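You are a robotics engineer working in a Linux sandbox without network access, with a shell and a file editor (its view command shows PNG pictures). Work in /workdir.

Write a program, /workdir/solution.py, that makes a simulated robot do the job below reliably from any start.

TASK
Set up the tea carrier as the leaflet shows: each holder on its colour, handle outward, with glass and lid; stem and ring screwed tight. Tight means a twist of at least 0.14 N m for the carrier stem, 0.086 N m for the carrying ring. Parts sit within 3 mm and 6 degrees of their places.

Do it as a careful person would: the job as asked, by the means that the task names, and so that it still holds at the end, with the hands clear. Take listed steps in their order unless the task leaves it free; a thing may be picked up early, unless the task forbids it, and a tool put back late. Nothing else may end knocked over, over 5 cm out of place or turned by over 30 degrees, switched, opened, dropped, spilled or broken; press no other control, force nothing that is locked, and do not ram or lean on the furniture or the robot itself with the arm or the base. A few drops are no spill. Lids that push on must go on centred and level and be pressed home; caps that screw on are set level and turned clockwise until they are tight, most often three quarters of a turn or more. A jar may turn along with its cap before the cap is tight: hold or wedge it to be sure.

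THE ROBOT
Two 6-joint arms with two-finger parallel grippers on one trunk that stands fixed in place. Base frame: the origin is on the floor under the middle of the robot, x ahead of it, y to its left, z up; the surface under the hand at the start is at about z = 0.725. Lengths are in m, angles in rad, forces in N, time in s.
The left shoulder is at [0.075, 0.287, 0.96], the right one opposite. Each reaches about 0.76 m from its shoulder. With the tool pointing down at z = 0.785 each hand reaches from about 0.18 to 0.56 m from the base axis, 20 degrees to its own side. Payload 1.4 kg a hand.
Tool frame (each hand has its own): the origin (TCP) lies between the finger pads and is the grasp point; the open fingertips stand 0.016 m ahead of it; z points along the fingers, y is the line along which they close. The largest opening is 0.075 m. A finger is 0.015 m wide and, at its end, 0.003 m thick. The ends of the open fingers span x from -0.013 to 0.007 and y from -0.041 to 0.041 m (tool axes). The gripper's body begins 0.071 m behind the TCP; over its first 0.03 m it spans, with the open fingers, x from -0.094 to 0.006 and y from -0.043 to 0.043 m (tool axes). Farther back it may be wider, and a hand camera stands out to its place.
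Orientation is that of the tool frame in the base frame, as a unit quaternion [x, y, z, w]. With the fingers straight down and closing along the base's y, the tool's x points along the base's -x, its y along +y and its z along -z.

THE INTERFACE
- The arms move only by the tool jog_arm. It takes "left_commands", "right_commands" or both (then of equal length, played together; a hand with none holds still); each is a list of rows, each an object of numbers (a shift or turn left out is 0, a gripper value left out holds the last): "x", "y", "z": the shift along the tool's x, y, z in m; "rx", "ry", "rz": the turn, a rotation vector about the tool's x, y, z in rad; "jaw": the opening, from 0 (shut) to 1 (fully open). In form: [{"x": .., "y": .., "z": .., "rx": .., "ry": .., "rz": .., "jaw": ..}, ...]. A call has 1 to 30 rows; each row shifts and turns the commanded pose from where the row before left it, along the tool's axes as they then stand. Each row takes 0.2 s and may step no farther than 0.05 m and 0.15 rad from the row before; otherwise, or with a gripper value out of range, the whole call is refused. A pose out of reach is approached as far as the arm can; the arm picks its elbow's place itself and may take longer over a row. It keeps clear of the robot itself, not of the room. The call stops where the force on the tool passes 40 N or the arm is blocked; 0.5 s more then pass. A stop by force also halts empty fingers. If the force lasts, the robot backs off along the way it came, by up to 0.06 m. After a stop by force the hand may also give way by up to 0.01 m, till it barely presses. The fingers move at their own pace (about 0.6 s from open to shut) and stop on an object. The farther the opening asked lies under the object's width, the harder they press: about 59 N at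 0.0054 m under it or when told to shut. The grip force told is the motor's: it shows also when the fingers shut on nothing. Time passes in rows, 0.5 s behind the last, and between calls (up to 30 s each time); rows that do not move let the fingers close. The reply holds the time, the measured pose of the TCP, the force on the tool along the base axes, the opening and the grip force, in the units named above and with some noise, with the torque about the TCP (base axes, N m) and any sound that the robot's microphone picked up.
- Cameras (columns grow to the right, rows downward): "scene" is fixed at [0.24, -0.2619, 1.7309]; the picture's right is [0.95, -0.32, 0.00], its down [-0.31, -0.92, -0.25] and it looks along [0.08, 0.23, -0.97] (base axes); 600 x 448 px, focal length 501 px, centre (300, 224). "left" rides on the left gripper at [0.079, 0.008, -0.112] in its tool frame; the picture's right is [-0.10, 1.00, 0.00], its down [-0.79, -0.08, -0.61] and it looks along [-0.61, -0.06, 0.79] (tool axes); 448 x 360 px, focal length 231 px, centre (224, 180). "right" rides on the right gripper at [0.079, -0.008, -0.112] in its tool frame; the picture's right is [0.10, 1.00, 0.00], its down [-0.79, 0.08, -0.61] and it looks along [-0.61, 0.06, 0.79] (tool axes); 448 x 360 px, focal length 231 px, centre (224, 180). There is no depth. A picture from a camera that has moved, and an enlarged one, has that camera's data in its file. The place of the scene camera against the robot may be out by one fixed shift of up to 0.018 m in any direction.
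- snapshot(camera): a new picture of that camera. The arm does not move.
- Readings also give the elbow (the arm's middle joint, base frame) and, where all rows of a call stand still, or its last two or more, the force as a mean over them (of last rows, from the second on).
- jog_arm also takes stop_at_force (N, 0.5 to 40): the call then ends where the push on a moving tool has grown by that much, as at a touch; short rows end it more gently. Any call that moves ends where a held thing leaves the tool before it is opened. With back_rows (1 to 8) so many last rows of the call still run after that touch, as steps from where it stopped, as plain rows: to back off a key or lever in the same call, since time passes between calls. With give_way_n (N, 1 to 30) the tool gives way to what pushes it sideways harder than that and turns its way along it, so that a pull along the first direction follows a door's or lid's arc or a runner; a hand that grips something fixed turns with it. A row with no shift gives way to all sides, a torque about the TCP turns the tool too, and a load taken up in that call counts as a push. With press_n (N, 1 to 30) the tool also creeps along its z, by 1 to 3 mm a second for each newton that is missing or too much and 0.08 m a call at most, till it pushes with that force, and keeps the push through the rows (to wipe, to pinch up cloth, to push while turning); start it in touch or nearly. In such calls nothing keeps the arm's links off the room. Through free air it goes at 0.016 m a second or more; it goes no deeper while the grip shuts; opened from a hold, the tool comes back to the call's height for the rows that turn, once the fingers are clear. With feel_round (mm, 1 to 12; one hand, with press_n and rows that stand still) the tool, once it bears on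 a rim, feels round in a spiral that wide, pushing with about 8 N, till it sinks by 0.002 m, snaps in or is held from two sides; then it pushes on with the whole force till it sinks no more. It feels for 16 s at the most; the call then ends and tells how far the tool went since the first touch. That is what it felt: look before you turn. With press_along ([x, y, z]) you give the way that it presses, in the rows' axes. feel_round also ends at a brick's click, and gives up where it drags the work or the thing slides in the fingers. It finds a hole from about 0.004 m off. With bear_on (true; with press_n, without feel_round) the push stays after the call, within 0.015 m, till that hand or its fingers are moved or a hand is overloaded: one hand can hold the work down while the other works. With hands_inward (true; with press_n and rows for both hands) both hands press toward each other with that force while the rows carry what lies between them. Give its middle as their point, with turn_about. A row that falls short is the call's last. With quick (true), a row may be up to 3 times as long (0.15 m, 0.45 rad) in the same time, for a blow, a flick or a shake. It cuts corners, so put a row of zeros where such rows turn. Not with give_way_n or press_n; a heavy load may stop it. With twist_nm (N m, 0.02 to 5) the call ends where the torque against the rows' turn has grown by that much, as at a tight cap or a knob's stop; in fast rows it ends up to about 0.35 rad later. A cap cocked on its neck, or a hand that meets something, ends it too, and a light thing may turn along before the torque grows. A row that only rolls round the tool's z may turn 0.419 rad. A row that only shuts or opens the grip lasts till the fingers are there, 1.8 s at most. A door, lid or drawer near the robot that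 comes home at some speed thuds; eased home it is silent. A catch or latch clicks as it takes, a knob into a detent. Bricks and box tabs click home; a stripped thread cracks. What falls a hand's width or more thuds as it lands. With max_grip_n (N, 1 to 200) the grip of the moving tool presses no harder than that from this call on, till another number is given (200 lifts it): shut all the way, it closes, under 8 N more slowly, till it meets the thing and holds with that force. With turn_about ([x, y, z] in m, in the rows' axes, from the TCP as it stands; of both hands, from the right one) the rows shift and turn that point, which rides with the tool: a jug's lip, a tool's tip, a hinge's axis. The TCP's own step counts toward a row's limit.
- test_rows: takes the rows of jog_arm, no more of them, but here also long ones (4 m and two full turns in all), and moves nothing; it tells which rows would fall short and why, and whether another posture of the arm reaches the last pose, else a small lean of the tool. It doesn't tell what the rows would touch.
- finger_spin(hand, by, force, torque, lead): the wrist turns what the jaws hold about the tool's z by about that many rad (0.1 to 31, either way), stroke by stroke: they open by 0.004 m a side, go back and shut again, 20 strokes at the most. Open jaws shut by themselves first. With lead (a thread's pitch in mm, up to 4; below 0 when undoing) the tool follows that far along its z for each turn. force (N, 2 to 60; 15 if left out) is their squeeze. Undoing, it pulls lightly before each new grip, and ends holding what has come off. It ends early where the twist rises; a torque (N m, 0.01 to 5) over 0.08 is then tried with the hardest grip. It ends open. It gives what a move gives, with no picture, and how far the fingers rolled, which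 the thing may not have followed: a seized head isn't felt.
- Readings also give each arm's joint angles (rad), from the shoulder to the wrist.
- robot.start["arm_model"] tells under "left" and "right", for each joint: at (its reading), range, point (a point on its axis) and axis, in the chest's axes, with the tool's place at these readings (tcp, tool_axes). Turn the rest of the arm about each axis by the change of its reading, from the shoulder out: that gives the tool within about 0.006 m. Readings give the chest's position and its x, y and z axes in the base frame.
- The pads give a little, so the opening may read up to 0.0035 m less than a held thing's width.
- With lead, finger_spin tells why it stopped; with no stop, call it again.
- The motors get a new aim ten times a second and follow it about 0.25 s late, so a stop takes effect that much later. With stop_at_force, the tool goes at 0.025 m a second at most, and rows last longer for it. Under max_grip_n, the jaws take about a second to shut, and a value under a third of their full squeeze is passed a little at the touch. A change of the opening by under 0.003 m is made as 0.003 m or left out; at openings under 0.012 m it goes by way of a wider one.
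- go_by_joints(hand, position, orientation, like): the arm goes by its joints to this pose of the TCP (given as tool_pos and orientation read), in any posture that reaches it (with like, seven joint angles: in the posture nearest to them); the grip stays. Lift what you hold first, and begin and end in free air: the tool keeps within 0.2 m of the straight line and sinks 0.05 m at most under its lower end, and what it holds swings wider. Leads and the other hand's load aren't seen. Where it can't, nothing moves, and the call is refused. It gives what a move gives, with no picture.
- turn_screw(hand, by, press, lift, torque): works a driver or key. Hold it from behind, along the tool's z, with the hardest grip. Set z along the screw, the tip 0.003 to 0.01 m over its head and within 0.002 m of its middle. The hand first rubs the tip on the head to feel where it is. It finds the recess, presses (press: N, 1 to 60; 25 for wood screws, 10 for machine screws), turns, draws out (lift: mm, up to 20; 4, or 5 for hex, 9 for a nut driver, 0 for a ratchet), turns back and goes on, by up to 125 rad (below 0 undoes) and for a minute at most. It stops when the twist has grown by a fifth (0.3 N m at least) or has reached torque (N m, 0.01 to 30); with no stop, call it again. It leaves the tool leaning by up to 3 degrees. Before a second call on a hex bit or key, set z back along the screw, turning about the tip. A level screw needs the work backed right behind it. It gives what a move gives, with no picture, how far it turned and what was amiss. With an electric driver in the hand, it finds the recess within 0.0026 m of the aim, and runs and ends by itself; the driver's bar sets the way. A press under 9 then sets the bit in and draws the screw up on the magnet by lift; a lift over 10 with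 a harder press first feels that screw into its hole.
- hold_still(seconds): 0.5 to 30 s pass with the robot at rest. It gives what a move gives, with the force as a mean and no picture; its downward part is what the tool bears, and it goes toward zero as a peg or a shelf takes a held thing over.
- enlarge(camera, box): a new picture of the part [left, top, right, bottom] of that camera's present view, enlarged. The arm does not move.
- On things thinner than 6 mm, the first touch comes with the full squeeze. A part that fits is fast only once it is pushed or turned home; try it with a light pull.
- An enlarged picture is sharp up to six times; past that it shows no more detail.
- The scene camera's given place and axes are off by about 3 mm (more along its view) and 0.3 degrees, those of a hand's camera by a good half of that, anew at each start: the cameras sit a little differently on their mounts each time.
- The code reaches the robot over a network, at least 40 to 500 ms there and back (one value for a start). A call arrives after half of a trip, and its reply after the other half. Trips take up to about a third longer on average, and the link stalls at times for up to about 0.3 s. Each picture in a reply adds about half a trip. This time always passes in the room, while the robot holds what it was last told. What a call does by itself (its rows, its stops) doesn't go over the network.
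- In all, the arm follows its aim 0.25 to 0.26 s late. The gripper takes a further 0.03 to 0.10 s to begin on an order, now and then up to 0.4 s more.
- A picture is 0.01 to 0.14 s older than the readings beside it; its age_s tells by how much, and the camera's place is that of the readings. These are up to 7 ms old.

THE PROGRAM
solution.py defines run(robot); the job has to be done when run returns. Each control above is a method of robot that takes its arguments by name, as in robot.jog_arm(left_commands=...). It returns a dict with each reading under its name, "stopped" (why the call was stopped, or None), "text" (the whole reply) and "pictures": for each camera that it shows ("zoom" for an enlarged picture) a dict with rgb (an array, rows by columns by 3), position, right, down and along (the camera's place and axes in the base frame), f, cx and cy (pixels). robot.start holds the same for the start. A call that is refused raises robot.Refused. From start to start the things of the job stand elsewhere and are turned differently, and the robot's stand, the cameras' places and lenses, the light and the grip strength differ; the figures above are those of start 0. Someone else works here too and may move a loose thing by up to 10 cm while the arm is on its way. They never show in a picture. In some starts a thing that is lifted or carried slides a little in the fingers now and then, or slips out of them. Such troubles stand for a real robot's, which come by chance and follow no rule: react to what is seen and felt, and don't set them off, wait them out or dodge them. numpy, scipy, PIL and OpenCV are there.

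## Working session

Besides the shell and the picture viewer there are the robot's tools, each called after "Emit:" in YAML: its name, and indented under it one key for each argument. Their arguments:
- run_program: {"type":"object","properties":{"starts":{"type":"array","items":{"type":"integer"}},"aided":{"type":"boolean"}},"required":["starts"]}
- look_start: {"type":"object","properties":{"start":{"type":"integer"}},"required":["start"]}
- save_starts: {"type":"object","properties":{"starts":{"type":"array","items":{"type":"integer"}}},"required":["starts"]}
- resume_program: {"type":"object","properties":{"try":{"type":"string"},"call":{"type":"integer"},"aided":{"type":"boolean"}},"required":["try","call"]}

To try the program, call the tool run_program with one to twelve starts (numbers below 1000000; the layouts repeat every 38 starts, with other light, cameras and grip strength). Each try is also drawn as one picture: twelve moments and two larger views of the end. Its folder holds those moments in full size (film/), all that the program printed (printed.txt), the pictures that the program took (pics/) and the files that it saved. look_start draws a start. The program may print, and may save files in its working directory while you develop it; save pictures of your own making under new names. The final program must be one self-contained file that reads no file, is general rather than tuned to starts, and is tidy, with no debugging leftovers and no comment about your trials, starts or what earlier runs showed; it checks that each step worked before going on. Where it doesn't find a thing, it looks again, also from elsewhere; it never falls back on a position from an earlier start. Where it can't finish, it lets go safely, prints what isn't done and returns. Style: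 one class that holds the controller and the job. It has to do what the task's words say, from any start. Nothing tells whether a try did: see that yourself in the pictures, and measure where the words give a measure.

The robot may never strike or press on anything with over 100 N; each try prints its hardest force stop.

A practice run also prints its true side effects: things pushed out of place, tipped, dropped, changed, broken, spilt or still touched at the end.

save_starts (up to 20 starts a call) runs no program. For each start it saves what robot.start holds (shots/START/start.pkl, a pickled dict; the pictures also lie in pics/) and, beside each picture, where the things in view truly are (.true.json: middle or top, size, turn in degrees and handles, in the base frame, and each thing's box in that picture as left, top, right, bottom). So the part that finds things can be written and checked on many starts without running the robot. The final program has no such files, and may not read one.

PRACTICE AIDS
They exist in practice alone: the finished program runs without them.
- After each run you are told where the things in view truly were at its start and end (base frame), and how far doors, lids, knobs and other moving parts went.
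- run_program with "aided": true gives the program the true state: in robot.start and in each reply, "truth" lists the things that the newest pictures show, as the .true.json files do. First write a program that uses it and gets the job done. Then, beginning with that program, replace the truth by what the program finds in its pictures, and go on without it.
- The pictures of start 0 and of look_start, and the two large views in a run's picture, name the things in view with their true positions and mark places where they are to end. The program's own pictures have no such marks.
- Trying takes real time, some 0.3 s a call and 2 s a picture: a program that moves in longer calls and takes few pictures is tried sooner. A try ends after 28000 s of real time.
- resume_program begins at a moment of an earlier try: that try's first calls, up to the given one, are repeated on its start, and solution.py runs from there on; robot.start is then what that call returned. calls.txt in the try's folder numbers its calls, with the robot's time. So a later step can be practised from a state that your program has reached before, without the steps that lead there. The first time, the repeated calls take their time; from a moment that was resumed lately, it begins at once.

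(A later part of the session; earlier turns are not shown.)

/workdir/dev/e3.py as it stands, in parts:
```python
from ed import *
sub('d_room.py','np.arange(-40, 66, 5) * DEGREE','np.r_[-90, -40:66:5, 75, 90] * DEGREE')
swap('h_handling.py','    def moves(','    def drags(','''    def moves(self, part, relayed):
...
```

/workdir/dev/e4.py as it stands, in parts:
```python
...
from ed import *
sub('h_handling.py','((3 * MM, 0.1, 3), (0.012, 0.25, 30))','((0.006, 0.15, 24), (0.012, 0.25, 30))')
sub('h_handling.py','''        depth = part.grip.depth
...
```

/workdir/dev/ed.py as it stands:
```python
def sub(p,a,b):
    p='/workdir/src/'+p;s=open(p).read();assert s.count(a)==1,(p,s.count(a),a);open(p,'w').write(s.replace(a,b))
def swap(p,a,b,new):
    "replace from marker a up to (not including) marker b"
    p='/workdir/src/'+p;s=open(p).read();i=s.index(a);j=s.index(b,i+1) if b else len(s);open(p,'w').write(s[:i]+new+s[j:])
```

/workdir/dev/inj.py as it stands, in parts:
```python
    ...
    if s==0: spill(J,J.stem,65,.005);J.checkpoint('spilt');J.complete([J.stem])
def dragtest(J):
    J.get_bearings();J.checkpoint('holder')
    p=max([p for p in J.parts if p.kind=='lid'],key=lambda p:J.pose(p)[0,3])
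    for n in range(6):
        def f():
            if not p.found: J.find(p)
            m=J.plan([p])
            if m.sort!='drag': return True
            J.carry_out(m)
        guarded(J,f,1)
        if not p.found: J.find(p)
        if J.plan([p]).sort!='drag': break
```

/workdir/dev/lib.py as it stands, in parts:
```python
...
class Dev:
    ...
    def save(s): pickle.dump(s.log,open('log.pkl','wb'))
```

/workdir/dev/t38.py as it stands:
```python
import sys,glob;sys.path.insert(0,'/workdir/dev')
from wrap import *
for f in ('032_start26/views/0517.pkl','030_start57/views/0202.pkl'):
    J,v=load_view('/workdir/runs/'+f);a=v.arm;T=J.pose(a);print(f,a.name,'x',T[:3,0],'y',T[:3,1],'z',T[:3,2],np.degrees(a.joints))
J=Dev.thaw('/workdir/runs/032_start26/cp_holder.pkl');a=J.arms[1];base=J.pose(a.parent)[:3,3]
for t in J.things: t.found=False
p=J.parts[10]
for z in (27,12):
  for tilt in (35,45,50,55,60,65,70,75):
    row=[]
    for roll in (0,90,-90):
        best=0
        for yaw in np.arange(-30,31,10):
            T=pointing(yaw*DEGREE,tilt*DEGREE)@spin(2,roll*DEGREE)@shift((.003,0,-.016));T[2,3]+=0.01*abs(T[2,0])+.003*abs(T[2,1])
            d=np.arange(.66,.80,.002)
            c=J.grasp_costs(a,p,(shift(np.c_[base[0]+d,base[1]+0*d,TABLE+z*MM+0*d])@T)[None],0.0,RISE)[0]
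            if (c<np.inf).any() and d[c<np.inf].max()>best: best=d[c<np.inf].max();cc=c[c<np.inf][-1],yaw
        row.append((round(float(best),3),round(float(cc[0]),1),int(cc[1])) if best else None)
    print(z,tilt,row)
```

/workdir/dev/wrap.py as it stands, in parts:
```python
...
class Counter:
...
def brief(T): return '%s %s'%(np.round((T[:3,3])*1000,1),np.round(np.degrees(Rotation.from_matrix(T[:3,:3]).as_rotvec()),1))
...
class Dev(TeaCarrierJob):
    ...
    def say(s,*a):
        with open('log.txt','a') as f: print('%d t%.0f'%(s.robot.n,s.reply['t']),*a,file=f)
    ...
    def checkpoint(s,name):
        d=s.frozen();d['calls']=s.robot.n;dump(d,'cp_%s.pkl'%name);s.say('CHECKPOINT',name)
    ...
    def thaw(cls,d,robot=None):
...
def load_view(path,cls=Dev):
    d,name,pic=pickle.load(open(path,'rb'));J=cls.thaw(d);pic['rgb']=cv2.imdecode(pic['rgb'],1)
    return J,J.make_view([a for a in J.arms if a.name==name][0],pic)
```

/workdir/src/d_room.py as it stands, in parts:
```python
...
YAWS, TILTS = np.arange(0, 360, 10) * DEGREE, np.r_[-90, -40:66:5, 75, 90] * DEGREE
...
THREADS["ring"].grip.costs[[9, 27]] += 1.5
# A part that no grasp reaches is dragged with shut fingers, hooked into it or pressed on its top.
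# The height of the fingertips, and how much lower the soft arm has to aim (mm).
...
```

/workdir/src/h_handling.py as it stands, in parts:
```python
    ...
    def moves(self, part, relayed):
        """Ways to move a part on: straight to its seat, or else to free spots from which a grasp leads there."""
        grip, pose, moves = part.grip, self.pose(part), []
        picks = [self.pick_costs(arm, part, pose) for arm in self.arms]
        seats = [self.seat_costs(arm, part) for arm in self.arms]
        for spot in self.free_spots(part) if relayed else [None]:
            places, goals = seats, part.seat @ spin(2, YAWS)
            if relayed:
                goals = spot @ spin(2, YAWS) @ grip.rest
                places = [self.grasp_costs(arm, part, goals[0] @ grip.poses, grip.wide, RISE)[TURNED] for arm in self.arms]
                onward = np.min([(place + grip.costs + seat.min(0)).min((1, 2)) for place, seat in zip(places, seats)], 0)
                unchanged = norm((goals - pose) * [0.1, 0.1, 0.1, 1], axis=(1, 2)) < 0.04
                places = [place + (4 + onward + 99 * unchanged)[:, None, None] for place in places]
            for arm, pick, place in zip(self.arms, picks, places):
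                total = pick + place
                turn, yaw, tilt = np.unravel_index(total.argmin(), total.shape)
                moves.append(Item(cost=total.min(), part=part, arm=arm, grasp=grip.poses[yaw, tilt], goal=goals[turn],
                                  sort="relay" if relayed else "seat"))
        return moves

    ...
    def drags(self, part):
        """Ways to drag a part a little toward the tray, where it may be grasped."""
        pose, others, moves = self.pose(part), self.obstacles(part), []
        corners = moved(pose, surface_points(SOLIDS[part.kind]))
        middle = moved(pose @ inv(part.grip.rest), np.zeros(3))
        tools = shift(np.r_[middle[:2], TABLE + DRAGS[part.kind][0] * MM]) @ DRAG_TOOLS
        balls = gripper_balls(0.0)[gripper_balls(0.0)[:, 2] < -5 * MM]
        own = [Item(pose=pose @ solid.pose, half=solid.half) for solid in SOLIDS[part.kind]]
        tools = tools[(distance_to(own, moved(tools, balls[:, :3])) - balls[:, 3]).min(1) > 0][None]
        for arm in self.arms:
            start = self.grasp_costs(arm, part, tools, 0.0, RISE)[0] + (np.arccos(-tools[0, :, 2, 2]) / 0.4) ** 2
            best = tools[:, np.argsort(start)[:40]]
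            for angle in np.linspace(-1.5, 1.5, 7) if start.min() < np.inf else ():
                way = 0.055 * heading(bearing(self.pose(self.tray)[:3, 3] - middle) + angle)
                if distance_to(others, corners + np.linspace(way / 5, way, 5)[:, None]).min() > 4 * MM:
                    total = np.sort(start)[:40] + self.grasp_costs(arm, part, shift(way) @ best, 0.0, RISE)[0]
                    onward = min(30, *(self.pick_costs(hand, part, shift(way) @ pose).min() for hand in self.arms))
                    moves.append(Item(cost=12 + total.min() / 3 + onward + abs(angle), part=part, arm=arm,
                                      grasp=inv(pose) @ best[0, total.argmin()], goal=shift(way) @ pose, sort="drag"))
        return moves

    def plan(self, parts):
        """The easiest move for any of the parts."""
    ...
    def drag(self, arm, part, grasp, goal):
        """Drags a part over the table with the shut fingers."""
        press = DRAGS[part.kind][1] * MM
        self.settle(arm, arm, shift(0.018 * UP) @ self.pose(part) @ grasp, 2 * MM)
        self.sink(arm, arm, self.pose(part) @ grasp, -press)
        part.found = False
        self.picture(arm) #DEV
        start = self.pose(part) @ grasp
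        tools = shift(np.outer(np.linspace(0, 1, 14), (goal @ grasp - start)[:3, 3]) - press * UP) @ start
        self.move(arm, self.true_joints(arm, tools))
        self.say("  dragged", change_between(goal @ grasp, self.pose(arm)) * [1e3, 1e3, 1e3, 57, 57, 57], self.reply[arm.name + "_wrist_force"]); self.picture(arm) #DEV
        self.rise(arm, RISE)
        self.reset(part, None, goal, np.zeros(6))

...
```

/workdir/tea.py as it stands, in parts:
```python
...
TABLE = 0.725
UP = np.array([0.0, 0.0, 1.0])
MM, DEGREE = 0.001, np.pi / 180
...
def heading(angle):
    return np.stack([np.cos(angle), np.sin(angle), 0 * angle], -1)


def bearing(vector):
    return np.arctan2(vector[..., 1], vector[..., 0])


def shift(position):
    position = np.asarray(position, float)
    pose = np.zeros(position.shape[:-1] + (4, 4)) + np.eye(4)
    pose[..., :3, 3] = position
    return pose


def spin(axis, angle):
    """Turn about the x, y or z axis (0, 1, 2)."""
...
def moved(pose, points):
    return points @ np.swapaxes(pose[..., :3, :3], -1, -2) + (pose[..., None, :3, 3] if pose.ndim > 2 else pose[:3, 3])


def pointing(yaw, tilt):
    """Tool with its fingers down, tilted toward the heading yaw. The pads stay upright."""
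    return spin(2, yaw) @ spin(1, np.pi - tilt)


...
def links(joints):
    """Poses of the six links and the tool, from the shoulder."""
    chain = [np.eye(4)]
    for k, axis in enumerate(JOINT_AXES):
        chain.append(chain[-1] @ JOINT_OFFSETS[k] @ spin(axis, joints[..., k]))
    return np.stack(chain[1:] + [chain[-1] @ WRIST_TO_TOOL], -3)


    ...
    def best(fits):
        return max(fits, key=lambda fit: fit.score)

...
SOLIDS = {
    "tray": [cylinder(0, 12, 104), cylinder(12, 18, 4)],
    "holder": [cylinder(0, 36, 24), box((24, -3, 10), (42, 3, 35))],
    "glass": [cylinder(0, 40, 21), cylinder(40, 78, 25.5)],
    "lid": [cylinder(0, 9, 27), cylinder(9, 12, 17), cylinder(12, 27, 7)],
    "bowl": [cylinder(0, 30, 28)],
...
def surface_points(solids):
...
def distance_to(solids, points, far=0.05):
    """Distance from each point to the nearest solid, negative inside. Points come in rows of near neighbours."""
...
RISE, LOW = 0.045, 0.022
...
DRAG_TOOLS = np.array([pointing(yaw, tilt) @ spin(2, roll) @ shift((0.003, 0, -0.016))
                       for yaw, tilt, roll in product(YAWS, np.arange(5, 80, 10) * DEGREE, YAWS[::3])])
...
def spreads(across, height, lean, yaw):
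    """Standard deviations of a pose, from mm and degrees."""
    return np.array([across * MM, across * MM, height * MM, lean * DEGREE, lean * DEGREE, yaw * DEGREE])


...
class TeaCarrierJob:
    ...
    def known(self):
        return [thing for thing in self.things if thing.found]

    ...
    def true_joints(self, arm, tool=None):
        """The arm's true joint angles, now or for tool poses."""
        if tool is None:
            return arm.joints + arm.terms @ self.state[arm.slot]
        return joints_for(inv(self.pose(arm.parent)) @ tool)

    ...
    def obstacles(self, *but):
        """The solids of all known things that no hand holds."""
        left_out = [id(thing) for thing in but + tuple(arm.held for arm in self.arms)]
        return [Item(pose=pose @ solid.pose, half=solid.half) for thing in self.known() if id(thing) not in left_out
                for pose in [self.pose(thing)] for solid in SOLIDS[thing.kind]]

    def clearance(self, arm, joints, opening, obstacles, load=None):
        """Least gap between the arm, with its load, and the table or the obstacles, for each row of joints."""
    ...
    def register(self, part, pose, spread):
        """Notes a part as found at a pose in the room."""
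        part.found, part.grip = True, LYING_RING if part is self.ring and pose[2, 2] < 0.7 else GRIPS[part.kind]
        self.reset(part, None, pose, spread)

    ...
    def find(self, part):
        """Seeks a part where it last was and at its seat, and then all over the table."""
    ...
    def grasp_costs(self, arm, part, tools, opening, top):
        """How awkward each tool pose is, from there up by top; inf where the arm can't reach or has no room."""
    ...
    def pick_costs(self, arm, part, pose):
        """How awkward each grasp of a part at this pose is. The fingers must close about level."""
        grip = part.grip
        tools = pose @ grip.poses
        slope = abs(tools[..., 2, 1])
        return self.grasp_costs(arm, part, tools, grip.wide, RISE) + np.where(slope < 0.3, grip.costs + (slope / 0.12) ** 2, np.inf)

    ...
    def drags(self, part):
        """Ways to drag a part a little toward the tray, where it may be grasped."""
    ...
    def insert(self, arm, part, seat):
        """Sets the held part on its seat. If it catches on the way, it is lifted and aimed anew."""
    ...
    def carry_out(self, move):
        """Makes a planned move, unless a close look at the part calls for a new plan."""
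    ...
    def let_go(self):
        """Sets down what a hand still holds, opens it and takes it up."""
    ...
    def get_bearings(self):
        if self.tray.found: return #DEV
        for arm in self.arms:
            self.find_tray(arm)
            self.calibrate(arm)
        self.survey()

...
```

View /workdir/dev/m.png

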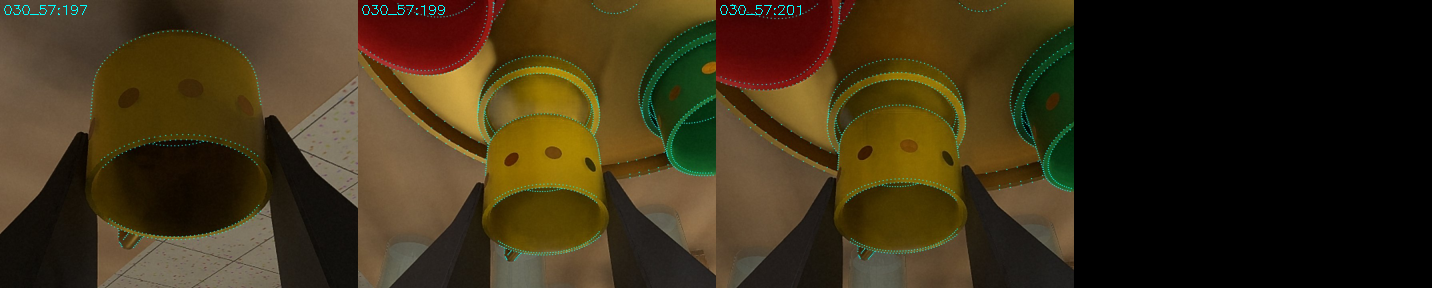

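```bash
cd /workdir; grep " drag " runs/03*/log.txt | grep -v "PLAN ring" | sed 's/  */ /g'; grep -B3 -A3 dragged runs/030_start57/log.txt | sed 's/  */ /g' | cut -c1-160;  sed -i "s/,'030_start57\/views\/0202.pkl')/,)/" dev/t38.py; python dev/t38.py
```

```text
runs/030_start57/log.txt:489 t1161 PLAN lid for the blue place left 18.250902154113504 drag 54.99999999999999
runs/031_start50/log.txt:226 t514 PLAN holder for the yellow place left 12.717370272709745 drag 15.000000000000018
runs/032_start24/log.txt:188 t404 PLAN holder for the white place left 18.4678898638333 drag 54.99999999999999
runs/032_start24/log.txt:193 t425 PLAN holder for the white place left 18.798793703511002 drag 65.0
runs/032_start26/log.txt:509 t1010 PLAN lid for the white place right 21.48452725269557 drag 54.99999999999999
494 t1189 miss [-1.81 -1.12 -4.09 -0.3 0.47 0.38]
495 t1191 miss [ 1.03 -1.02 1.59 0.24 -0.24 0.06]
496 t1194 sink -0.016 [ 6.89 0.1 -0.17 -0.2 -2.22 -0.01] [0.0, 0.2, 1.7]
498 t1199 dragged [ 9.33 3.4 -1.9 0.36 -3.37 0.41] [0.2, 0.5, 2.1]
508 t1218 lid for the blue place (141, 153) 0.7461842 0.8613236522840929
508 t1218 SOUGHT lid for the blue place True 0.86 [737.3 229.3 725. ] [0. 0. 0.]
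508 t1218 PLAN lid for the blue place left 4.116223557269316 seat 54.99999999999999
--
825 t1952 miss [-1.69 0.54 -2.72 -0.16 0.37 -0.41]
826 t1955 miss [ 0.28 1.26 -0.22 -0.12 -0.04 0.19]
827 t1957 sink -0.002 [ 0.57 -0.32 -1.52 -0.07 -0.12 -0.18] [-0.7, 0.4, 1.8]
829 t1962 dragged [ 6.5 -1.66 -1.92 -0.61 -1.09 4.48] [0.9, 0.7, 0.3]
839 t1979 ring (145, 172) 0.83422685 0.8047526153036797
839 t1979 SOUGHT ring True 0.8 [ 615.1 -197.9 738.5] [ 44.2 -115.2 -92.3]
839 t1979 PLAN ring right 14.448167368525551 drag 25.000000000000018
841 t2003 follow 841 [118, 125, 39, 62, 98] 0.1s ring:0.55 [1.1 0.1 0.1]
843 t2008 miss [ 0.09 -1.33 0.16 0.38 0.08 -0.33]
844 t2010 sink -0.002 [ 0.9 1.48 -0.83 -0.19 -0.16 0.22] [0.1, 0.4, 0.5]
846 t2014 dragged [ 7.82 -2.14 -1.26 2.03 -3.12 0.44] [1.4, -0.9, -0.7]
856 t2032 ring (132, 165) 0.8349617 0.8121086443962513
856 t2032 SOUGHT ring True 0.81 [ 573.4 -178.3 738.5] [ 54.3 -106.6 -85.4]
856 t2032 PLAN ring right 6.611769897274094 relay 10.00000000000005
032_start26/views/0517.pkl right x [0.12 0.9  0.41] y [ 0.56 -0.4   0.72] z [ 0.82  0.14 -0.55] [  -8.52   85.93  -48.02  -91.35   13.97 -108.15]
27 35 [None, (0.684, 7.4, -20), (0.684, 7.3, 20)]
27 45 [(0.682, 5.4, 0), (0.718, 6.3, -20), (0.718, 5.8, 10)]
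27 50 [(0.702, 7.0, 0), (0.732, 6.8, -20), (0.732, 5.8, 10)]
27 55 [(0.72, 8.1, 0), (0.744, 7.5, -20), (0.744, 5.9, 10)]
27 60 [(0.734, 6.9, 0), (0.754, 8.9, -20), (0.754, 6.6, 10)]
27 65 [None, (0.762, 8.7, -10), (0.762, 8.6, 10)]
27 70 [None, (0.766, 8.2, -10), (0.766, 8.1, 10)]
27 75 [None, (0.766, 12.4, -20), (0.766, 10.0, 10)]
12 35 [None, (0.686, 8.9, -20), (0.686, 8.7, 20)]
12 45 [(0.684, 6.3, 0), (0.718, 7.5, -20), (0.718, 7.2, 10)]
12 50 [(0.702, 5.4, 0), (0.732, 8.1, -10), (0.732, 8.0, 10)]
12 55 [(0.718, 5.7, 0), (0.742, 7.2, -20), (0.742, 5.8, 10)]
12 60 [None, (0.752, 7.5, -10), (0.752, 7.4, 10)]
12 65 [None, (0.758, 8.3, -10), (0.758, 8.2, 10)]
12 70 [None, None, None]
12 75 [None, None, None]
```

```bash
cd /workdir; cat > dev/t39.py <<'E'
import sys,glob;sys.path.insert(0,'/workdir/dev')
from wrap import *
for n in (509,527):
  J,v=load_view('/workdir/runs/032_start26/views/%04d.pkl'%n);a=J.arms[1];p=J.parts[14]
  if n==527: J.register(p,shift((.7854,-.2942,TABLE)),spreads(1,1,1,1))
  print([(t.kind,np.round(J.pose(t)[:2,3]*1e3)) for t in J.known() if t.parent is None],brief(J.pose(a.parent)),brief(J.pose(J.leaflet)))
  pose=J.pose(p);tools=shift(np.r_[pose[:2,3],TABLE+.024])@DRAG_TOOLS
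  for lab,hide in (('all',[]),('no stem',[J.stem]),('no leaflet',[J.leaflet]),('neither',[J.stem,J.leaflet,J.block])):
    for t in hide: t.found=False
    c=J.grasp_costs(a,p,tools[None],0.0,RISE)[0];lev=abs(tools[:,2,0])<.1
    print(n,lab,(c<np.inf).sum(),c.min(),(c[lev]<np.inf).sum(),c[lev].min(),min([m.cost for m in J.drags(p)],default=None),J.pick_costs(a,p,pose).min())
    for t in hide: t.found=True
E
python dev/t39.py; ls runs/032_start26; python - <<'E'
from PIL import Image
import glob
f=sorted(glob.glob('/workdir/runs/032_start26/film/*'));print(f[-2:]);im=Image.open('/workdir/runs/032_start26/film.png');print(im.size);w,h=im.size;im.crop((0,int(h*.55),w,h)).save('/workdir/dev/m.png')
E
```

```text
[('tray', array([446., -27.])), ('leaflet', array([697., -39.])), ('block', array([ 601., -316.])), ('lid', array([ 776., -309.])), ('stem', array([ 603., -316.])), ('bowl', array([531., 235.])), ('cover', array([641., 256.])), ('ring', array([604., -15.]))] [  56.4 -302.4  959.1] [-0.3 -0.8  0. ] [697.  -39.4 725. ] [0. 0. 4.]
509 all 6 2.0929836363862733 3 2.0929836363862733 21.485980573144438 inf
509 no stem 37 0.5677356070045343 13 0.8371703225512281 18.291846307713588 inf
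509 no leaflet 11 0.8088753219371276 6 0.8088753219371276 19.11174531822247 inf
509 neither 59 0.2768071835084334 24 0.4899073620309012 16.955456402233967 inf
calls.txt
cp_glass.pkl
cp_holder.pkl
cp_lid.pkl
film
film.png
log.txt
over
pics
printed.txt
solution.py
views
['/workdir/runs/032_start26/film/10_2078s.png', '/workdir/runs/032_start26/film/11_2488s.png']
(1280, 1000)Traceback (most recent call last):
  File "/workdir/dev/t39.py", line 4, in <module>
    J,v=load_view('/workdir/runs/032_start26/views/%04d.pkl'%n);a=J.arms[1];p=J.parts[14]
        ~~~~~~~~~^^^^^^^^^^^^^^^^^^^^^^^^^^^^^^^^^^^^^^^^^^^^^^
  File "/workdir/dev/wrap.py", line 83, in load_view
    d,name,pic=pickle.load(open(path,'rb'));J=cls.thaw(d);pic['rgb']=cv2.imdecode(pic['rgb'],1)
                           ~~~~^^^^^^^^^^^
FileNotFoundError: [Errno 2] No such file or directory: '/workdir/runs/032_start26/views/0527.pkl'
```

View /workdir/dev/m.png

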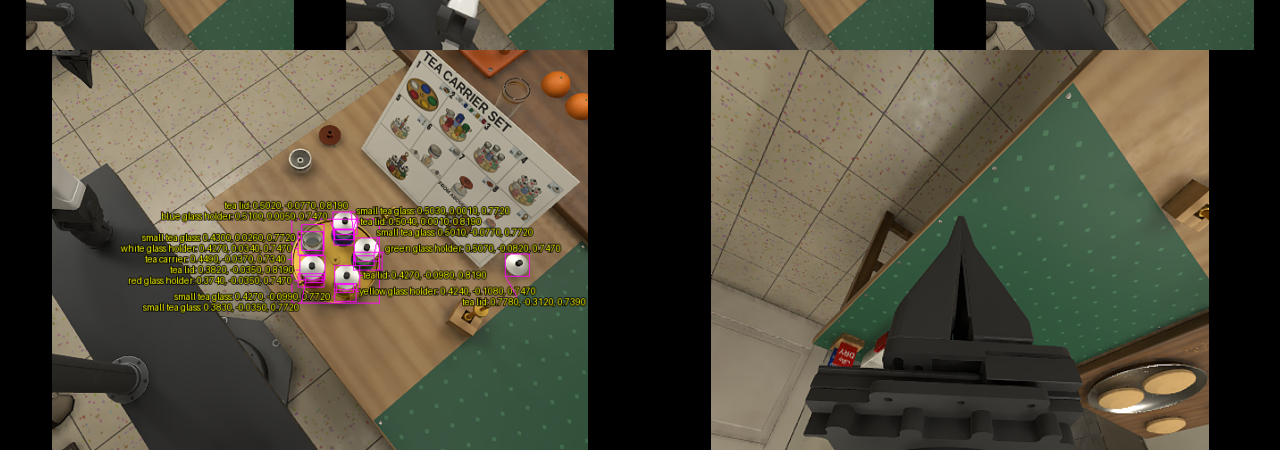

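```bash
cd /workdir; cat > dev/t39.py <<'E'
import sys,glob;sys.path.insert(0,'/workdir/dev')
from wrap import *
J,v=load_view('/workdir/runs/032_start26/views/0509.pkl');a=J.arms[1];p=J.parts[14]
T=np.array([pointing(y,t)@spin(2,r)@shift((.003,0,-.016)) for y in np.arange(-70,71,5)*DEGREE for t in np.arange(5,76,5)*DEGREE for r in(-np.pi/2,np.pi/2)]);T[:,2,3]+=.003
xs=np.arange(.66,.80,.015)
print('      ',' '.join('%9.3f'%x for x in xs))
for y in np.arange(-.20,-.46,-.02):
    row=[]
    for x in xs:
        P=shift((x,y,TABLE))
        if distance_to(J.obstacles(p),moved(P,surface_points(SOLIDS['lid']))[None]).min()<0: row.append('    #    ');continue
        c=min(J.pick_costs(h,p,P).min() for h in J.arms);d=J.grasp_costs(a,p,(shift((x,y,TABLE+.024))@T)[None],0.,RISE)[0]
        row.append('%4.0f/%-4d'%(c,(d<np.inf).sum()))
    print('%.2f '%y,' '.join(row))
E
time python dev/t39.py
```

```text
           0.660     0.675     0.690     0.705     0.720     0.735     0.750     0.765     0.780     0.795
-0.20     1/114     1/106      #         #         #         #         #         #         #         #    
-0.22     1/78      1/74       #         #         #         #         #         #         #         #    
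-0.24     1/75      1/56       #         #         #         #         #         #         #         #    
-0.26     2/72      2/51       #         #         #         #         #         #         #         #    
-0.28      #        4/44      3/31      3/19       #      inf/23    inf/12    inf/5     inf/0     inf/0   
-0.30      #      inf/29      6/24      3/14      3/17      5/25    inf/23    inf/19    inf/12    inf/1   
-0.32      #      inf/23      9/21      7/11      5/15      7/27    inf/26    inf/25    inf/16    inf/3   
-0.34      #       10/35      4/23      4/13      3/18      6/24     10/24    inf/28    inf/15    inf/6   
-0.36     6/65      3/47      3/31      2/23      3/28      4/25      9/24    inf/27    inf/19    inf/11  
-0.38     2/85      2/57      2/41      2/36      3/29      3/29      5/33    inf/38    inf/26    inf/14  
-0.40     1/91      1/64      2/60      2/54      2/44      3/46      4/56    inf/47    inf/36    inf/18  
-0.42     1/113     2/99      2/90      2/81      3/80      3/78      5/69    inf/55    inf/39    inf/20  
-0.44     1/148     2/132     2/122     2/123     3/114     3/95      5/78    inf/59    inf/42    inf/21  
real	0m15.147s
user	0m14.610s
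sys	0m0.684s
```

```bash
cd /workdir; cat > /tmp/e.py <<'E'
import sys;sys.path.insert(0,'/workdir/dev')
from ed import *
swap('d_room.py','# A part that no grasp reaches is dragged',None,'''

def drag_for(height, pressed):
    """Poses in which the shut fingers drag a part: hooked into it at that height (mm), or pressed on its top.

    For pressing, the fingertips' edge has to be level, and the soft arm has to aim well below it."""
    yaws, tilts = (np.arange(0, end, 5 if pressed else 10) * DEGREE for end in (360, 75))
    rolls = (-np.pi / 2, np.pi / 2) if pressed else YAWS[::3]
    tools = np.array([pointing(yaw, 5 * DEGREE + tilt) @ spin(2, roll) for yaw, tilt, roll in product(yaws, tilts, rolls)])
    tools = tools @ shift((0.003, 0, -0.016))
    tools[:, 2, 3] += height * MM + 0.01 * abs(tools[:, 2, 0]) + 0.003 * abs(tools[:, 2, 1])
    return Item(tools=tools, press=(16 if pressed else 2) * MM)


DRAGS = {"holder": drag_for(25, False), "lid": drag_for(24, True), "bowl": drag_for(19, False),
         "cover": drag_for(17, True), "ring": drag_for(-1, False)}


''')
sub('h_handling.py',"tools = shift(np.r_[middle[:2], TABLE + DRAGS[part.kind][0] * MM]) @ DRAG_TOOLS","tools = shift(np.r_[middle[:2], TABLE]) @ DRAGS[part.kind].tools")
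sub('h_handling.py',"press = DRAGS[part.kind][1] * MM","press = DRAGS[part.kind].press")
swap('h_handling.py','            for angle in np.linspace(-1.5, 1.5, 7) if','        return moves','''            for angle, length in product(np.linspace(-1.6, 1.6, 9), (0.04, 0.06)) if start.min() < np.inf else ():
                way = length * heading(bearing(self.pose(self.tray)[:3, 3] - middle) + angle)
                if distance_to(others, corners + np.linspace(way / 5, way, 5)[:, None]).min() > 4 * MM:
                    ends = [self.grasp_costs(arm, part, shift(share * way) @ best, 0.0, RISE)[0] for share in (0.5, 1)]
                    total = np.sort(start)[:40] + np.maximum(*ends)
                    onward = min(30, *(self.pick_costs(hand, part, shift(0.85 * way) @ pose).min() for hand in self.arms))
                    moves.append(Item(cost=13 + total.min() / 3 + onward + abs(angle) - 20 * length, part=part, arm=arm,
                                      grasp=inv(pose) @ best[0, total.argmin()], goal=shift(way) @ pose, sort="drag"))
''')
E
python /tmp/e.py; python dev/build.py; cat > dev/t40.py <<'E'
import sys,glob;sys.path.insert(0,'/workdir/dev')
from wrap import *
for f,k,at in (('032_start26/views/0509.pkl',14,None),('032_start26/views/0509.pkl',14,(.7854,-.2942,TABLE)),('030_start57/cp_lid.pkl',13,None),('032_start24/cp_holder.pkl',4,None),('031_start41/cp_ring.pkl',18,None)):
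    J=Dev.thaw('/workdir/runs/'+f);p=J.parts[k]
    if at: J.register(p,shift(at),spreads(1,1,1,1))
    t=time.time();m=J.plan([p]);T=J.pose(p)@m.grasp
    print(f,'%.1fs'%(time.time()-t),m.sort,m.arm.name,round(m.cost,1),J.pose(p)[:2,3]*1e3,m.goal[:2,3]*1e3,'z',T[:3,2],'x',T[:3,0])
E
python dev/t40.py
```

```text
032_start26/views/0509.pkl 16.3s drag right 25.1 [ 776. -309.] [ 736.17 -312.71] z [ 0.76 -0.07 -0.64] x [-0.09 -1.   -0.  ]
032_start26/views/0509.pkl 17.3s drag right 50.2 [ 785.4 -294.2] [ 761.58 -326.34] z [ 0.91  0.24 -0.34] x [-0.26  0.97 -0.  ]
030_start57/cp_lid.pkl 13.1s drag left 17.7 [789. 261.] [731.37 244.29] z [ 0.79 -0.21 -0.57] x [ 0.26  0.97 -0.  ]
032_start24/cp_holder.pkl 4.2s drag left 18.4 [782. 139.] [724.37 122.31] z [ 0.82 -0.   -0.57] x [ 0. -1.  0.]
031_start41/cp_ring.pkl 14.9s drag right 19.5 [ 721.95 -338.93] [ 683.   -384.57] z [ 0.66 -0.24 -0.71] x [-0.04  0.93 -0.35]
```

```bash
cd /workdir; cat > /tmp/e.py <<'E'
s=open('/workdir/dev/inj.py').read()
s=s[:s.index('def dragtest')]+'''def dragtest(J):
    J.get_bearings();J.checkpoint('holder')
    p=max([p for p in J.parts if p.kind=='lid'],key=lambda p:J.pose(p)[0,3])
    low=[q for q in J.parts if q is not p and q.kind in('holder','glass','lid') and J.pose(q)[0,3]<.6]
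    for n in range(8):
        def f():
            if not p.found: J.find(p)
            for q in low: q.found=False
            m=J.plan([p])
            for q in low: q.found=True
            J.say('WOULD',m.sort,m.cost,brief(J.pose(p)))
            if m.sort!='drag': return True
            J.carry_out(m)
        try:
            if f(): break
        except RuntimeError as e: J.say('MISHAP',e);J.let_go()
'''
open('/workdir/dev/inj.py','w').write(s.replace("for q in low: q.found=False","pass").replace("for q in low: q.found=True","pass"))
E
python /tmp/e.py; cat > solution.py <<'E'
import sys
sys.path.insert(0,'/workdir/dev')
from inj import *
def run(robot):
    J=Dev(Counter(robot))
    try: dragtest(J)
    except Exception: J.say(traceback.format_exc());print(traceback.format_exc()[-400:])
E
```

```text
(no output)
```

Emit:
run_program:
  starts: [26,64,19,95]

```text
start 26: the program ran to its end; ended at 302 s after 151 calls; force stops 0; side effects: tr stem is still touched; picture: runs/033_start26/film.png
truly, at the start (base frame, m): tea carrier middle [0.448, -0.037, 0.734], turned -91.0 degrees; red glass holder middle [0.457, 0.128, 0.743], turned 35.0 degrees; small tea glass middle [0.337, -0.227, 0.764], turned 105.0 degrees; tea lid middle [0.63, 0.125, 0.738], turned -90.0 degrees; yellow glass holder middle [0.347, 0.222, 0.743], turned 43.0 degrees; small tea glass middle [0.424, -0.218, 0.764], turned -119.0 degrees; tea lid middle [0.615, 0.041, 0.738], turned -79.0 degrees; green glass holder middle [0.366, 0.129, 0.743], turned 47.0 degrees; small tea glass middle [0.55, -0.225, 0.764], turned -32.0 degrees; tea lid middle [0.772, -0.325, 0.738], turned -120.0 degrees; blue glass holder middle [0.545, 0.13, 0.743], turned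 53.0 degrees; small tea glass middle [0.343, -0.305, 0.764], turned 17.0 degrees; tea lid middle [0.622, -0.118, 0.738], turned -103.0 degrees; white glass holder middle [0.441, 0.223, 0.743], turned -78.0 degrees; small tea glass middle [0.464, -0.316, 0.764], turned -85.0 degrees; tea lid middle [0.632, -0.232, 0.738], turned -97.0 degrees
truly, at the end (base frame, m): tea carrier middle [0.448, -0.037, 0.734], turned -91.0 degrees; red glass holder middle [0.457, 0.128, 0.743], turned 35.0 degrees; small tea glass middle [0.337, -0.227, 0.764], turned 105.0 degrees; tea lid middle [0.63, 0.125, 0.738], turned -90.0 degrees; yellow glass holder middle [0.347, 0.222, 0.743], turned 43.0 degrees; small tea glass middle [0.424, -0.218, 0.764], turned -119.0 degrees; tea lid middle [0.615, 0.041, 0.738], turned -79.0 degrees; green glass holder middle [0.366, 0.129, 0.743], turned 47.0 degrees; small tea glass middle [0.55, -0.225, 0.764], turned -32.0 degrees; tea lid middle [0.772, -0.325, 0.738], turned -120.0 degrees; blue glass holder middle [0.545, 0.13, 0.743], turned 53.0 degrees; tea lid middle [0.622, -0.118, 0.738], turned -103.0 degrees; white glass holder middle [0.441, 0.223, 0.743], turned -78.0 degrees; tea lid middle [0.632, -0.232, 0.738], turned -97.0 degrees; carrier sugar bowl middle [0.541, 0.219, 0.74], turned -95.0 degrees; copper bowl cover middle [0.65, 0.235, 0.735], turned -49.0 degrees

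start 64: the program ran to its end; ended at 202 s after 107 calls; force stops 0; side effects: none; picture: runs/033_start64/film.png
truly, at the start (base frame, m): tea carrier middle [0.448, -0.037, 0.734], turned -91.0 degrees; red glass holder middle [0.457, 0.128, 0.743], turned 35.0 degrees; small tea glass middle [0.337, -0.227, 0.764], turned 105.0 degrees; tea lid middle [0.63, 0.125, 0.738], turned -90.0 degrees; yellow glass holder middle [0.347, 0.222, 0.743], turned 43.0 degrees; small tea glass middle [0.424, -0.218, 0.764], turned -119.0 degrees; tea lid middle [0.615, 0.041, 0.738], turned -79.0 degrees; green glass holder middle [0.366, 0.129, 0.743], turned 47.0 degrees; small tea glass middle [0.55, -0.225, 0.764], turned -32.0 degrees; tea lid middle [0.772, -0.325, 0.738], turned -120.0 degrees; blue glass holder middle [0.545, 0.13, 0.743], turned 53.0 degrees; small tea glass middle [0.343, -0.305, 0.764], turned 17.0 degrees; tea lid middle [0.622, -0.118, 0.738], turned -103.0 degrees; white glass holder middle [0.441, 0.223, 0.743], turned -78.0 degrees; small tea glass middle [0.464, -0.316, 0.764], turned -85.0 degrees; tea lid middle [0.632, -0.232, 0.738], turned -97.0 degrees
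truly, at the end (base frame, m): tea carrier middle [0.448, -0.037, 0.734], turned -91.0 degrees; red glass holder middle [0.457, 0.128, 0.743], turned 35.0 degrees; small tea glass middle [0.337, -0.227, 0.764], turned 105.0 degrees; tea lid middle [0.63, 0.125, 0.738], turned -90.0 degrees; yellow glass holder middle [0.347, 0.222, 0.743], turned 43.0 degrees; small tea glass middle [0.424, -0.218, 0.764], turned -119.0 degrees; tea lid middle [0.615, 0.041, 0.738], turned -79.0 degrees; green glass holder middle [0.366, 0.129, 0.743], turned 47.0 degrees; small tea glass middle [0.55, -0.225, 0.764], turned -32.0 degrees; tea lid middle [0.723, -0.315, 0.739], turned -122.0 degrees; blue glass holder middle [0.545, 0.13, 0.743], turned 53.0 degrees; small tea glass middle [0.343, -0.305, 0.764], turned 17.0 degrees; tea lid middle [0.622, -0.118, 0.738], turned -103.0 degrees; white glass holder middle [0.441, 0.223, 0.743], turned -78.0 degrees; small tea glass middle [0.464, -0.316, 0.764], turned -85.0 degrees; tea lid middle [0.632, -0.232, 0.738], turned -97.0 degrees

start 19: the program ran to its end; ended at 224 s after 106 calls; force stops 0; side effects: none; picture: runs/033_start19/film.png
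truly, at the start (base frame, m): tea carrier middle [0.469, -0.002, 0.734], turned -96.0 degrees; red glass holder middle [0.437, 0.178, 0.743], turned 98.0 degrees; small tea glass middle [0.346, -0.196, 0.764], turned -8.0 degrees; tea lid middle [0.791, 0.256, 0.738], turned 100.0 degrees; yellow glass holder middle [0.351, 0.268, 0.743], turned 8.0 degrees; small tea glass middle [0.429, -0.193, 0.764], turned -90.0 degrees; tea lid middle [0.654, 0.115, 0.738], turned -56.0 degrees; green glass holder middle [0.347, 0.157, 0.743], turned -2.0 degrees; small tea glass middle [0.526, -0.163, 0.764], turned -78.0 degrees; tea lid middle [0.672, 0.027, 0.738], turned -105.0 degrees; blue glass holder middle [0.547, 0.174, 0.743], turned -3.0 degrees; small tea glass middle [0.362, -0.304, 0.764], turned -36.0 degrees; tea lid middle [0.644, -0.077, 0.738], turned -92.0 degrees; white glass holder middle [0.45, 0.286, 0.743], turned -146.0 degrees; small tea glass middle [0.467, -0.289, 0.764], turned -125.0 degrees; tea lid middle [0.669, -0.276, 0.738], turned -87.0 degrees
truly, at the end (base frame, m): tea carrier middle [0.469, -0.002, 0.734], turned -96.0 degrees; red glass holder middle [0.437, 0.178, 0.743], turned 98.0 degrees; small tea glass middle [0.346, -0.196, 0.764], turned -8.0 degrees; tea lid middle [0.726, 0.245, 0.739], turned 96.0 degrees; yellow glass holder middle [0.351, 0.268, 0.743], turned 8.0 degrees; small tea glass middle [0.429, -0.193, 0.764], turned -90.0 degrees; tea lid middle [0.654, 0.115, 0.738], turned -56.0 degrees; green glass holder middle [0.347, 0.157, 0.743], turned -2.0 degrees; small tea glass middle [0.526, -0.163, 0.764], turned -78.0 degrees; tea lid middle [0.672, 0.027, 0.738], turned -105.0 degrees; blue glass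 holder middle [0.547, 0.174, 0.743], turned -3.0 degrees; small tea glass middle [0.362, -0.304, 0.764], turned -36.0 degrees; tea lid middle [0.644, -0.077, 0.738], turned -92.0 degrees; white glass holder middle [0.45, 0.286, 0.743], turned -146.0 degrees; small tea glass middle [0.467, -0.289, 0.764], turned -125.0 degrees; tea lid middle [0.669, -0.276, 0.738], turned -87.0 degrees

start 95: the program ran to its end; ended at 213 s after 105 calls; force stops 0; side effects: none; picture: runs/033_start95/film.png
truly, at the start (base frame, m): tea carrier middle [0.469, -0.002, 0.734], turned -96.0 degrees; red glass holder middle [0.437, 0.178, 0.743], turned 98.0 degrees; small tea glass middle [0.346, -0.195, 0.764], turned -8.0 degrees; tea lid middle [0.791, 0.257, 0.738], turned 100.0 degrees; yellow glass holder middle [0.351, 0.269, 0.743], turned 8.0 degrees; small tea glass middle [0.429, -0.193, 0.764], turned -90.0 degrees; tea lid middle [0.654, 0.116, 0.738], turned -56.0 degrees; green glass holder middle [0.347, 0.157, 0.743], turned -2.0 degrees; small tea glass middle [0.526, -0.163, 0.764], turned -78.0 degrees; tea lid middle [0.672, 0.027, 0.738], turned -105.0 degrees; blue glass holder middle [0.547, 0.174, 0.743], turned -3.0 degrees; small tea glass middle [0.362, -0.304, 0.764], turned -36.0 degrees; tea lid middle [0.644, -0.077, 0.738], turned -92.0 degrees; white glass holder middle [0.45, 0.286, 0.743], turned -146.0 degrees; small tea glass middle [0.467, -0.289, 0.764], turned -125.0 degrees; tea lid middle [0.669, -0.276, 0.738], turned -87.0 degrees
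truly, at the end (base frame, m): tea carrier middle [0.469, -0.002, 0.734], turned -96.0 degrees; red glass holder middle [0.437, 0.178, 0.743], turned 98.0 degrees; small tea glass middle [0.346, -0.195, 0.764], turned -8.0 degrees; tea lid middle [0.725, 0.245, 0.739], turned 100.0 degrees; yellow glass holder middle [0.351, 0.269, 0.743], turned 8.0 degrees; small tea glass middle [0.429, -0.193, 0.764], turned -90.0 degrees; tea lid middle [0.654, 0.116, 0.738], turned -56.0 degrees; green glass holder middle [0.347, 0.157, 0.743], turned -2.0 degrees; small tea glass middle [0.526, -0.163, 0.764], turned -78.0 degrees; tea lid middle [0.672, 0.027, 0.738], turned -105.0 degrees; blue glass holder middle [0.547, 0.174, 0.743], turned -3.0 degrees; small tea glass middle [0.362, -0.304, 0.764], turned -36.0 degrees; tea lid middle [0.644, -0.077, 0.738], turned -92.0 degrees; white glass holder middle [0.45, 0.286, 0.743], turned -146.0 degrees; small tea glass middle [0.467, -0.289, 0.764], turned -125.0 degrees; tea lid middle [0.669, -0.276, 0.738], turned -87.0 degrees
```

```bash
cd /workdir; awk '$1>=85' runs/033_start26/log.txt | grep -v " (.*, .*) " | sed 's/  */ /g' | cut -c1-210; echo; awk '$1>=85' runs/033_start64/log.txt | grep -v " (.*, .*) "| sed 's/  */ /g' | cut -c1-210; ls runs/033_start26/views | tail -22 | tr '\n' ' '
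```

```text
90 t154 CHECKPOINT holder
90 t154 WOULD drag 20.067386619469225 [ 777. -307. 725.] [0. 0. 0.]
90 t154 PLAN lid for the white place right 20.067386619469225 drag 50.0
92 t177 follow 92 [146, 146, 0, 140, 142] 0.1s lid:0.63 [ 0.3 -0.5 0.2]
94 t180 miss [ -5.76 0.2 -19.04 -0.1 1.37 0.04]
95 t182 miss [ -5.99 0.98 -19.81 0.26 1.73 0.1 ]
96 t185 MISHAP the right arm was stopped: stopped in row 8 (right hand): the arm was blocked (forearm on something outside); the commanded pose is now the measured one
96 t185 WOULD drag 20.09993602799293 [ 777.1 -307. 725. ] [-0.1 0. 0. ]
96 t185 PLAN lid for the white place right 20.09993602799293 drag 50.00000000000001
98 t190 follow 98 [136, 140, 137, 138, 139] 0.1s lid:0.61 [0.1 0.3 0.4]
100 t192 miss [ -4.29 -0.52 -18.82 -0.23 1.16 -0.38]
101 t194 miss [ -6.34 0.83 -21.64 0.2 2.21 -0.05]
102 t197 miss [ -6.32 0.83 -19.73 0.08 1.64 0.29]
103 t199 miss [ -5.96 -0.27 -19.78 0.06 1.74 -0.38]
104 t202 MISHAP the right arm was stopped: stopped in row 8 (right hand): the arm was blocked (forearm on something outside); the commanded pose is now the measured one
104 t202 WOULD drag 20.087125846848533 [ 777. -306.8 725. ] [-0.2 -0. 0. ]
104 t202 PLAN lid for the white place right 20.087125846848533 drag 50.0
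106 t206 follow 106 [148, 143, 139, 143, 142] 0.1s lid:0.67 [ 0.2 -0.3 0.3]
108 t209 miss [ -4.85 -0.39 -19.59 0.12 1.5 -0.07]
109 t212 miss [ -6.27 -0.84 -21.35 -0.03 2.05 -0.07]
110 t214 miss [ -5.82 -0.04 -18.51 -0.03 1.41 0.06]
111 t216 miss [ -6.72 -0.67 -20.63 -0.02 2.11 -0.25]
112 t219 MISHAP the right arm was stopped: stopped in row 8 (right hand): the arm was blocked (forearm on something outside); the commanded pose is now the measured one
112 t219 WOULD drag 20.10380153573944 [ 777. -306.9 725. ] [-0.2 -0. 0. ]
112 t219 PLAN lid for the white place right 20.10380153573944 drag 50.0
114 t224 follow 114 [152, 150, 69, 148, 148] 0.1s lid:0.69 [-0.2 -0.2 -0.4]
116 t226 miss [ -4.91 0.79 -20.49 -0.01 1.56 -0.13]
117 t229 miss [ -6.38 0.45 -20.93 0.3 1.83 -0.18]
118 t231 miss [ -5.66 -0.24 -19.67 -0.2 1.68 0.06]
119 t234 MISHAP the right arm was stopped: stopped in row 8 (right hand): the arm was blocked (forearm on something outside); the commanded pose is now the measured one
119 t234 WOULD drag 20.10598797326967 [ 777. -306.9 725. ] [-0.2 -0. 0. ]
119 t234 PLAN lid for the white place right 20.10598797326967 drag 50.0
121 t238 follow 121 [148, 144, 141, 142, 139] 0.1s lid:0.67 [0.3 0.1 0.5]
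123 t241 miss [ -3.1 -0.35 -18.38 0.11 1.18 -0.58]
124 t244 miss [ -6.52 1.01 -21.49 -0.09 2.33 0.3 ]
125 t246 miss [ -6.12 0.28 -18.57 0.09 1.51 0.05]
126 t248 miss [ -6.07 -0.25 -18.95 0.07 1.77 -0.07]
127 t251 MISHAP the right arm was stopped: stopped in row 8 (right hand): the arm was blocked (forearm on something outside); the commanded pose is now the measured one
127 t251 WOULD drag 20.11619664600392 [ 777. -306.8 725. ] [-0.2 -0. 0. ]
127 t251 PLAN lid for the white place right 20.11619664600392 drag 50.0
129 t256 follow 129 [152, 142, 123, 139, 141] 0.1s lid:0.68 [ 0.3 -0.5 0.6]
131 t258 miss [ -3.58 -0.95 -17.56 0.15 0.93 -0.55]
132 t260 miss [ -7.36 3.18 -21.56 -0.07 2.13 0.56]
133 t263 miss [ -6.52 -0.42 -20.63 0.14 2.1 0.13]
134 t265 miss [ -5.24 -1.07 -18.78 -0.1 1.66 -0.33]
135 t268 MISHAP the right arm was stopped: stopped in row 8 (right hand): the arm was blocked (forearm on something outside); the commanded pose is now the measured one
135 t268 WOULD drag 20.121031196526175 [ 777. -306.9 725. ] [-0.2 -0. 0. ]
135 t268 PLAN lid for the white place right 20.121031196526175 drag 49.999999999999986
137 t273 follow 137 [147, 154, 153, 151, 153] 0.1s lid:0.66 [-0.4 0.1 -0.5]
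139 t275 miss [ -3.71 0.33 -18.41 0.23 1.11 -0.15]
140 t278 miss [ -7.61 0.32 -19.66 0.05 1.83 -0.08]
141 t280 miss [ -5.17 0.4 -18.48 0.1 1.45 0.15]
142 t282 miss [ -6.08 -0.43 -19.32 -0.17 1.89 -0.18]
143 t285 MISHAP the right arm was stopped: stopped in row 8 (right hand): the arm was blocked (forearm on something outside); the commanded pose is now the measured one
143 t285 WOULD drag 20.111362367408994 [ 777. -306.8 725. ] [-0.2 -0. 0. ]
143 t285 PLAN lid for the white place right 20.111362367408994 drag 50.0
145 t290 follow 145 [152, 152, 151, 149, 0] 0.1s lid:0.69 [-0.1 -0. -0.2]
147 t293 miss [ -3.41 -0.35 -17.27 0.2 0.72 -0.5 ]
148 t295 miss [ -7.31 0.03 -22.13 -0.11 2.39 0.3 ]
149 t297 miss [ -5.57 0.49 -19.7 0.19 1.74 0.19]
150 t299 miss [ -6.53 -0.14 -20.68 -0.01 2.12 -0.1 ]
151 t302 MISHAP the right arm was stopped: stopped in row 8 (right hand): the arm was blocked (forearm on something outside); the commanded pose is now the measured one

90 t152 CHECKPOINT holder
90 t152 WOULD drag 46.97031313479328 [ 776. -308. 725.] [0. 0. 0.]
90 t152 PLAN lid for the white place right 46.97031313479328 drag 50.0
92 t175 follow 92 [98, 153, 0, 153, 151] 0.1s lid:0.66 [3.3 0.9 0.2]
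94 t178 miss [-0.28 -0.03 0.47 0.27 0.23 -0.31]
95 t181 sink -0.016 [ 7.71 0.73 1.36 -0.05 -2.21 -0.16] [-0.5, 0.2, 2.3]
97 t185 dragged [11.87 -2.29 -0.86 -0.66 -3.87 0.78] [1.4, -1.0, 3.2]
107 t202 SOUGHT lid for the white place True 0.85 [ 727.9 -300.9 725. ] [0. 0. 0.]
107 t202 WOULD seat 7.096456921610846 [ 727.9 -300.9 725. ] [0. 0. 0.]
0080.pkl 0082.pkl 0084.pkl 0086.pkl 0088.pkl 0090.pkl 0092.pkl 0093.pkl 0098.pkl 0099.pkl 0106.pkl 0107.pkl 0114.pkl 0115.pkl 0121.pkl 0122.pkl 0129.pkl 0130.pkl 0137.pkl 0138.pkl 0145.pkl 0146.pkl 
```

```bash
cd /workdir; cat > dev/t41.py <<'E'
import sys,glob,json;sys.path.insert(0,'/workdir/dev')
from wrap import *
from PIL import Image
for f in ('033_start26/views/0098.pkl','033_start26/views/0145.pkl','033_start64/views/0096.pkl','033_start64/views/0098.pkl'):
    J,v=load_view('/workdir/runs/'+f);a=v.arm;p=J.parts[14]
    qs=[J.true_joints(a)]
    if 'start26' in f:
        m=J.plan([p]);qs=[J.true_joints(a,shift((.006,0,.018+.020))@J.pose(p)@m.grasp)]
    for q in qs:
        ch=J.pose(a.parent)@links(q);top=moved(J.pose(J.stem),.18*UP)
        fa=np.linspace(ch[2,:3,3],ch[3,:3,3],50)
        print(f,np.degrees(q),'top in link2/3/4/tool',[np.round(moved(inv(ch[k]),top)*1e3) for k in(2,3,4,6)],'line gap',distance_to(J.obstacles(p),fa[None]).min(),'clear',J.clearance(a,q[None],0,J.obstacles(p)))
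E
python dev/t41.py; python - <<'E'
from PIL import Image
import glob
im=Image.open('/workdir/runs/033_start26/film.png');w,h=im.size;im.crop((0,int(h*.6),w//2,h)).resize((1280,800),Image.LANCZOS).save('/workdir/dev/m.png')
E
```

```text
033_start26/views/0098.pkl [ -2.14  79.37 -52.85 -75.92  -5.8  -95.34] top in link2/3/4/tool [array([276.,   4.,  26.]), array([-26.,   4., -38.]), array([-26.,   1.,  36.]), array([ -46.,  -26., -202.])] line gap 0.095 clear [0.04]
033_start26/views/0145.pkl [ -2.08  79.5  -52.98 -75.86  -5.88 -95.33] top in link2/3/4/tool [array([276.,   4.,  26.]), array([-26.,   4., -38.]), array([-26.,   1.,  36.]), array([ -46.,  -26., -202.])] line gap 0.095 clear [0.04]
033_start64/views/0096.pkl [  4.54  92.17 -68.7  -75.08  -6.62  84.41] top in link2/3/4/tool [array([247., -56.,  60.]), array([  0., -56.,  -2.]), array([  0., -64.,  65.]), array([  20.,   -7., -231.])] line gap 0.05233842420462429 clear [0.]
033_start64/views/0098.pkl [  5.89  75.31 -31.26 -97.22  -8.16  83.99] top in link2/3/4/tool [array([269., -69.,  92.]), array([ 29., -69., -28.]), array([ 29., -75.,  36.]), array([  27.,  -37., -203.])] line gap 0.07551860492289168 clear [0.01]
```

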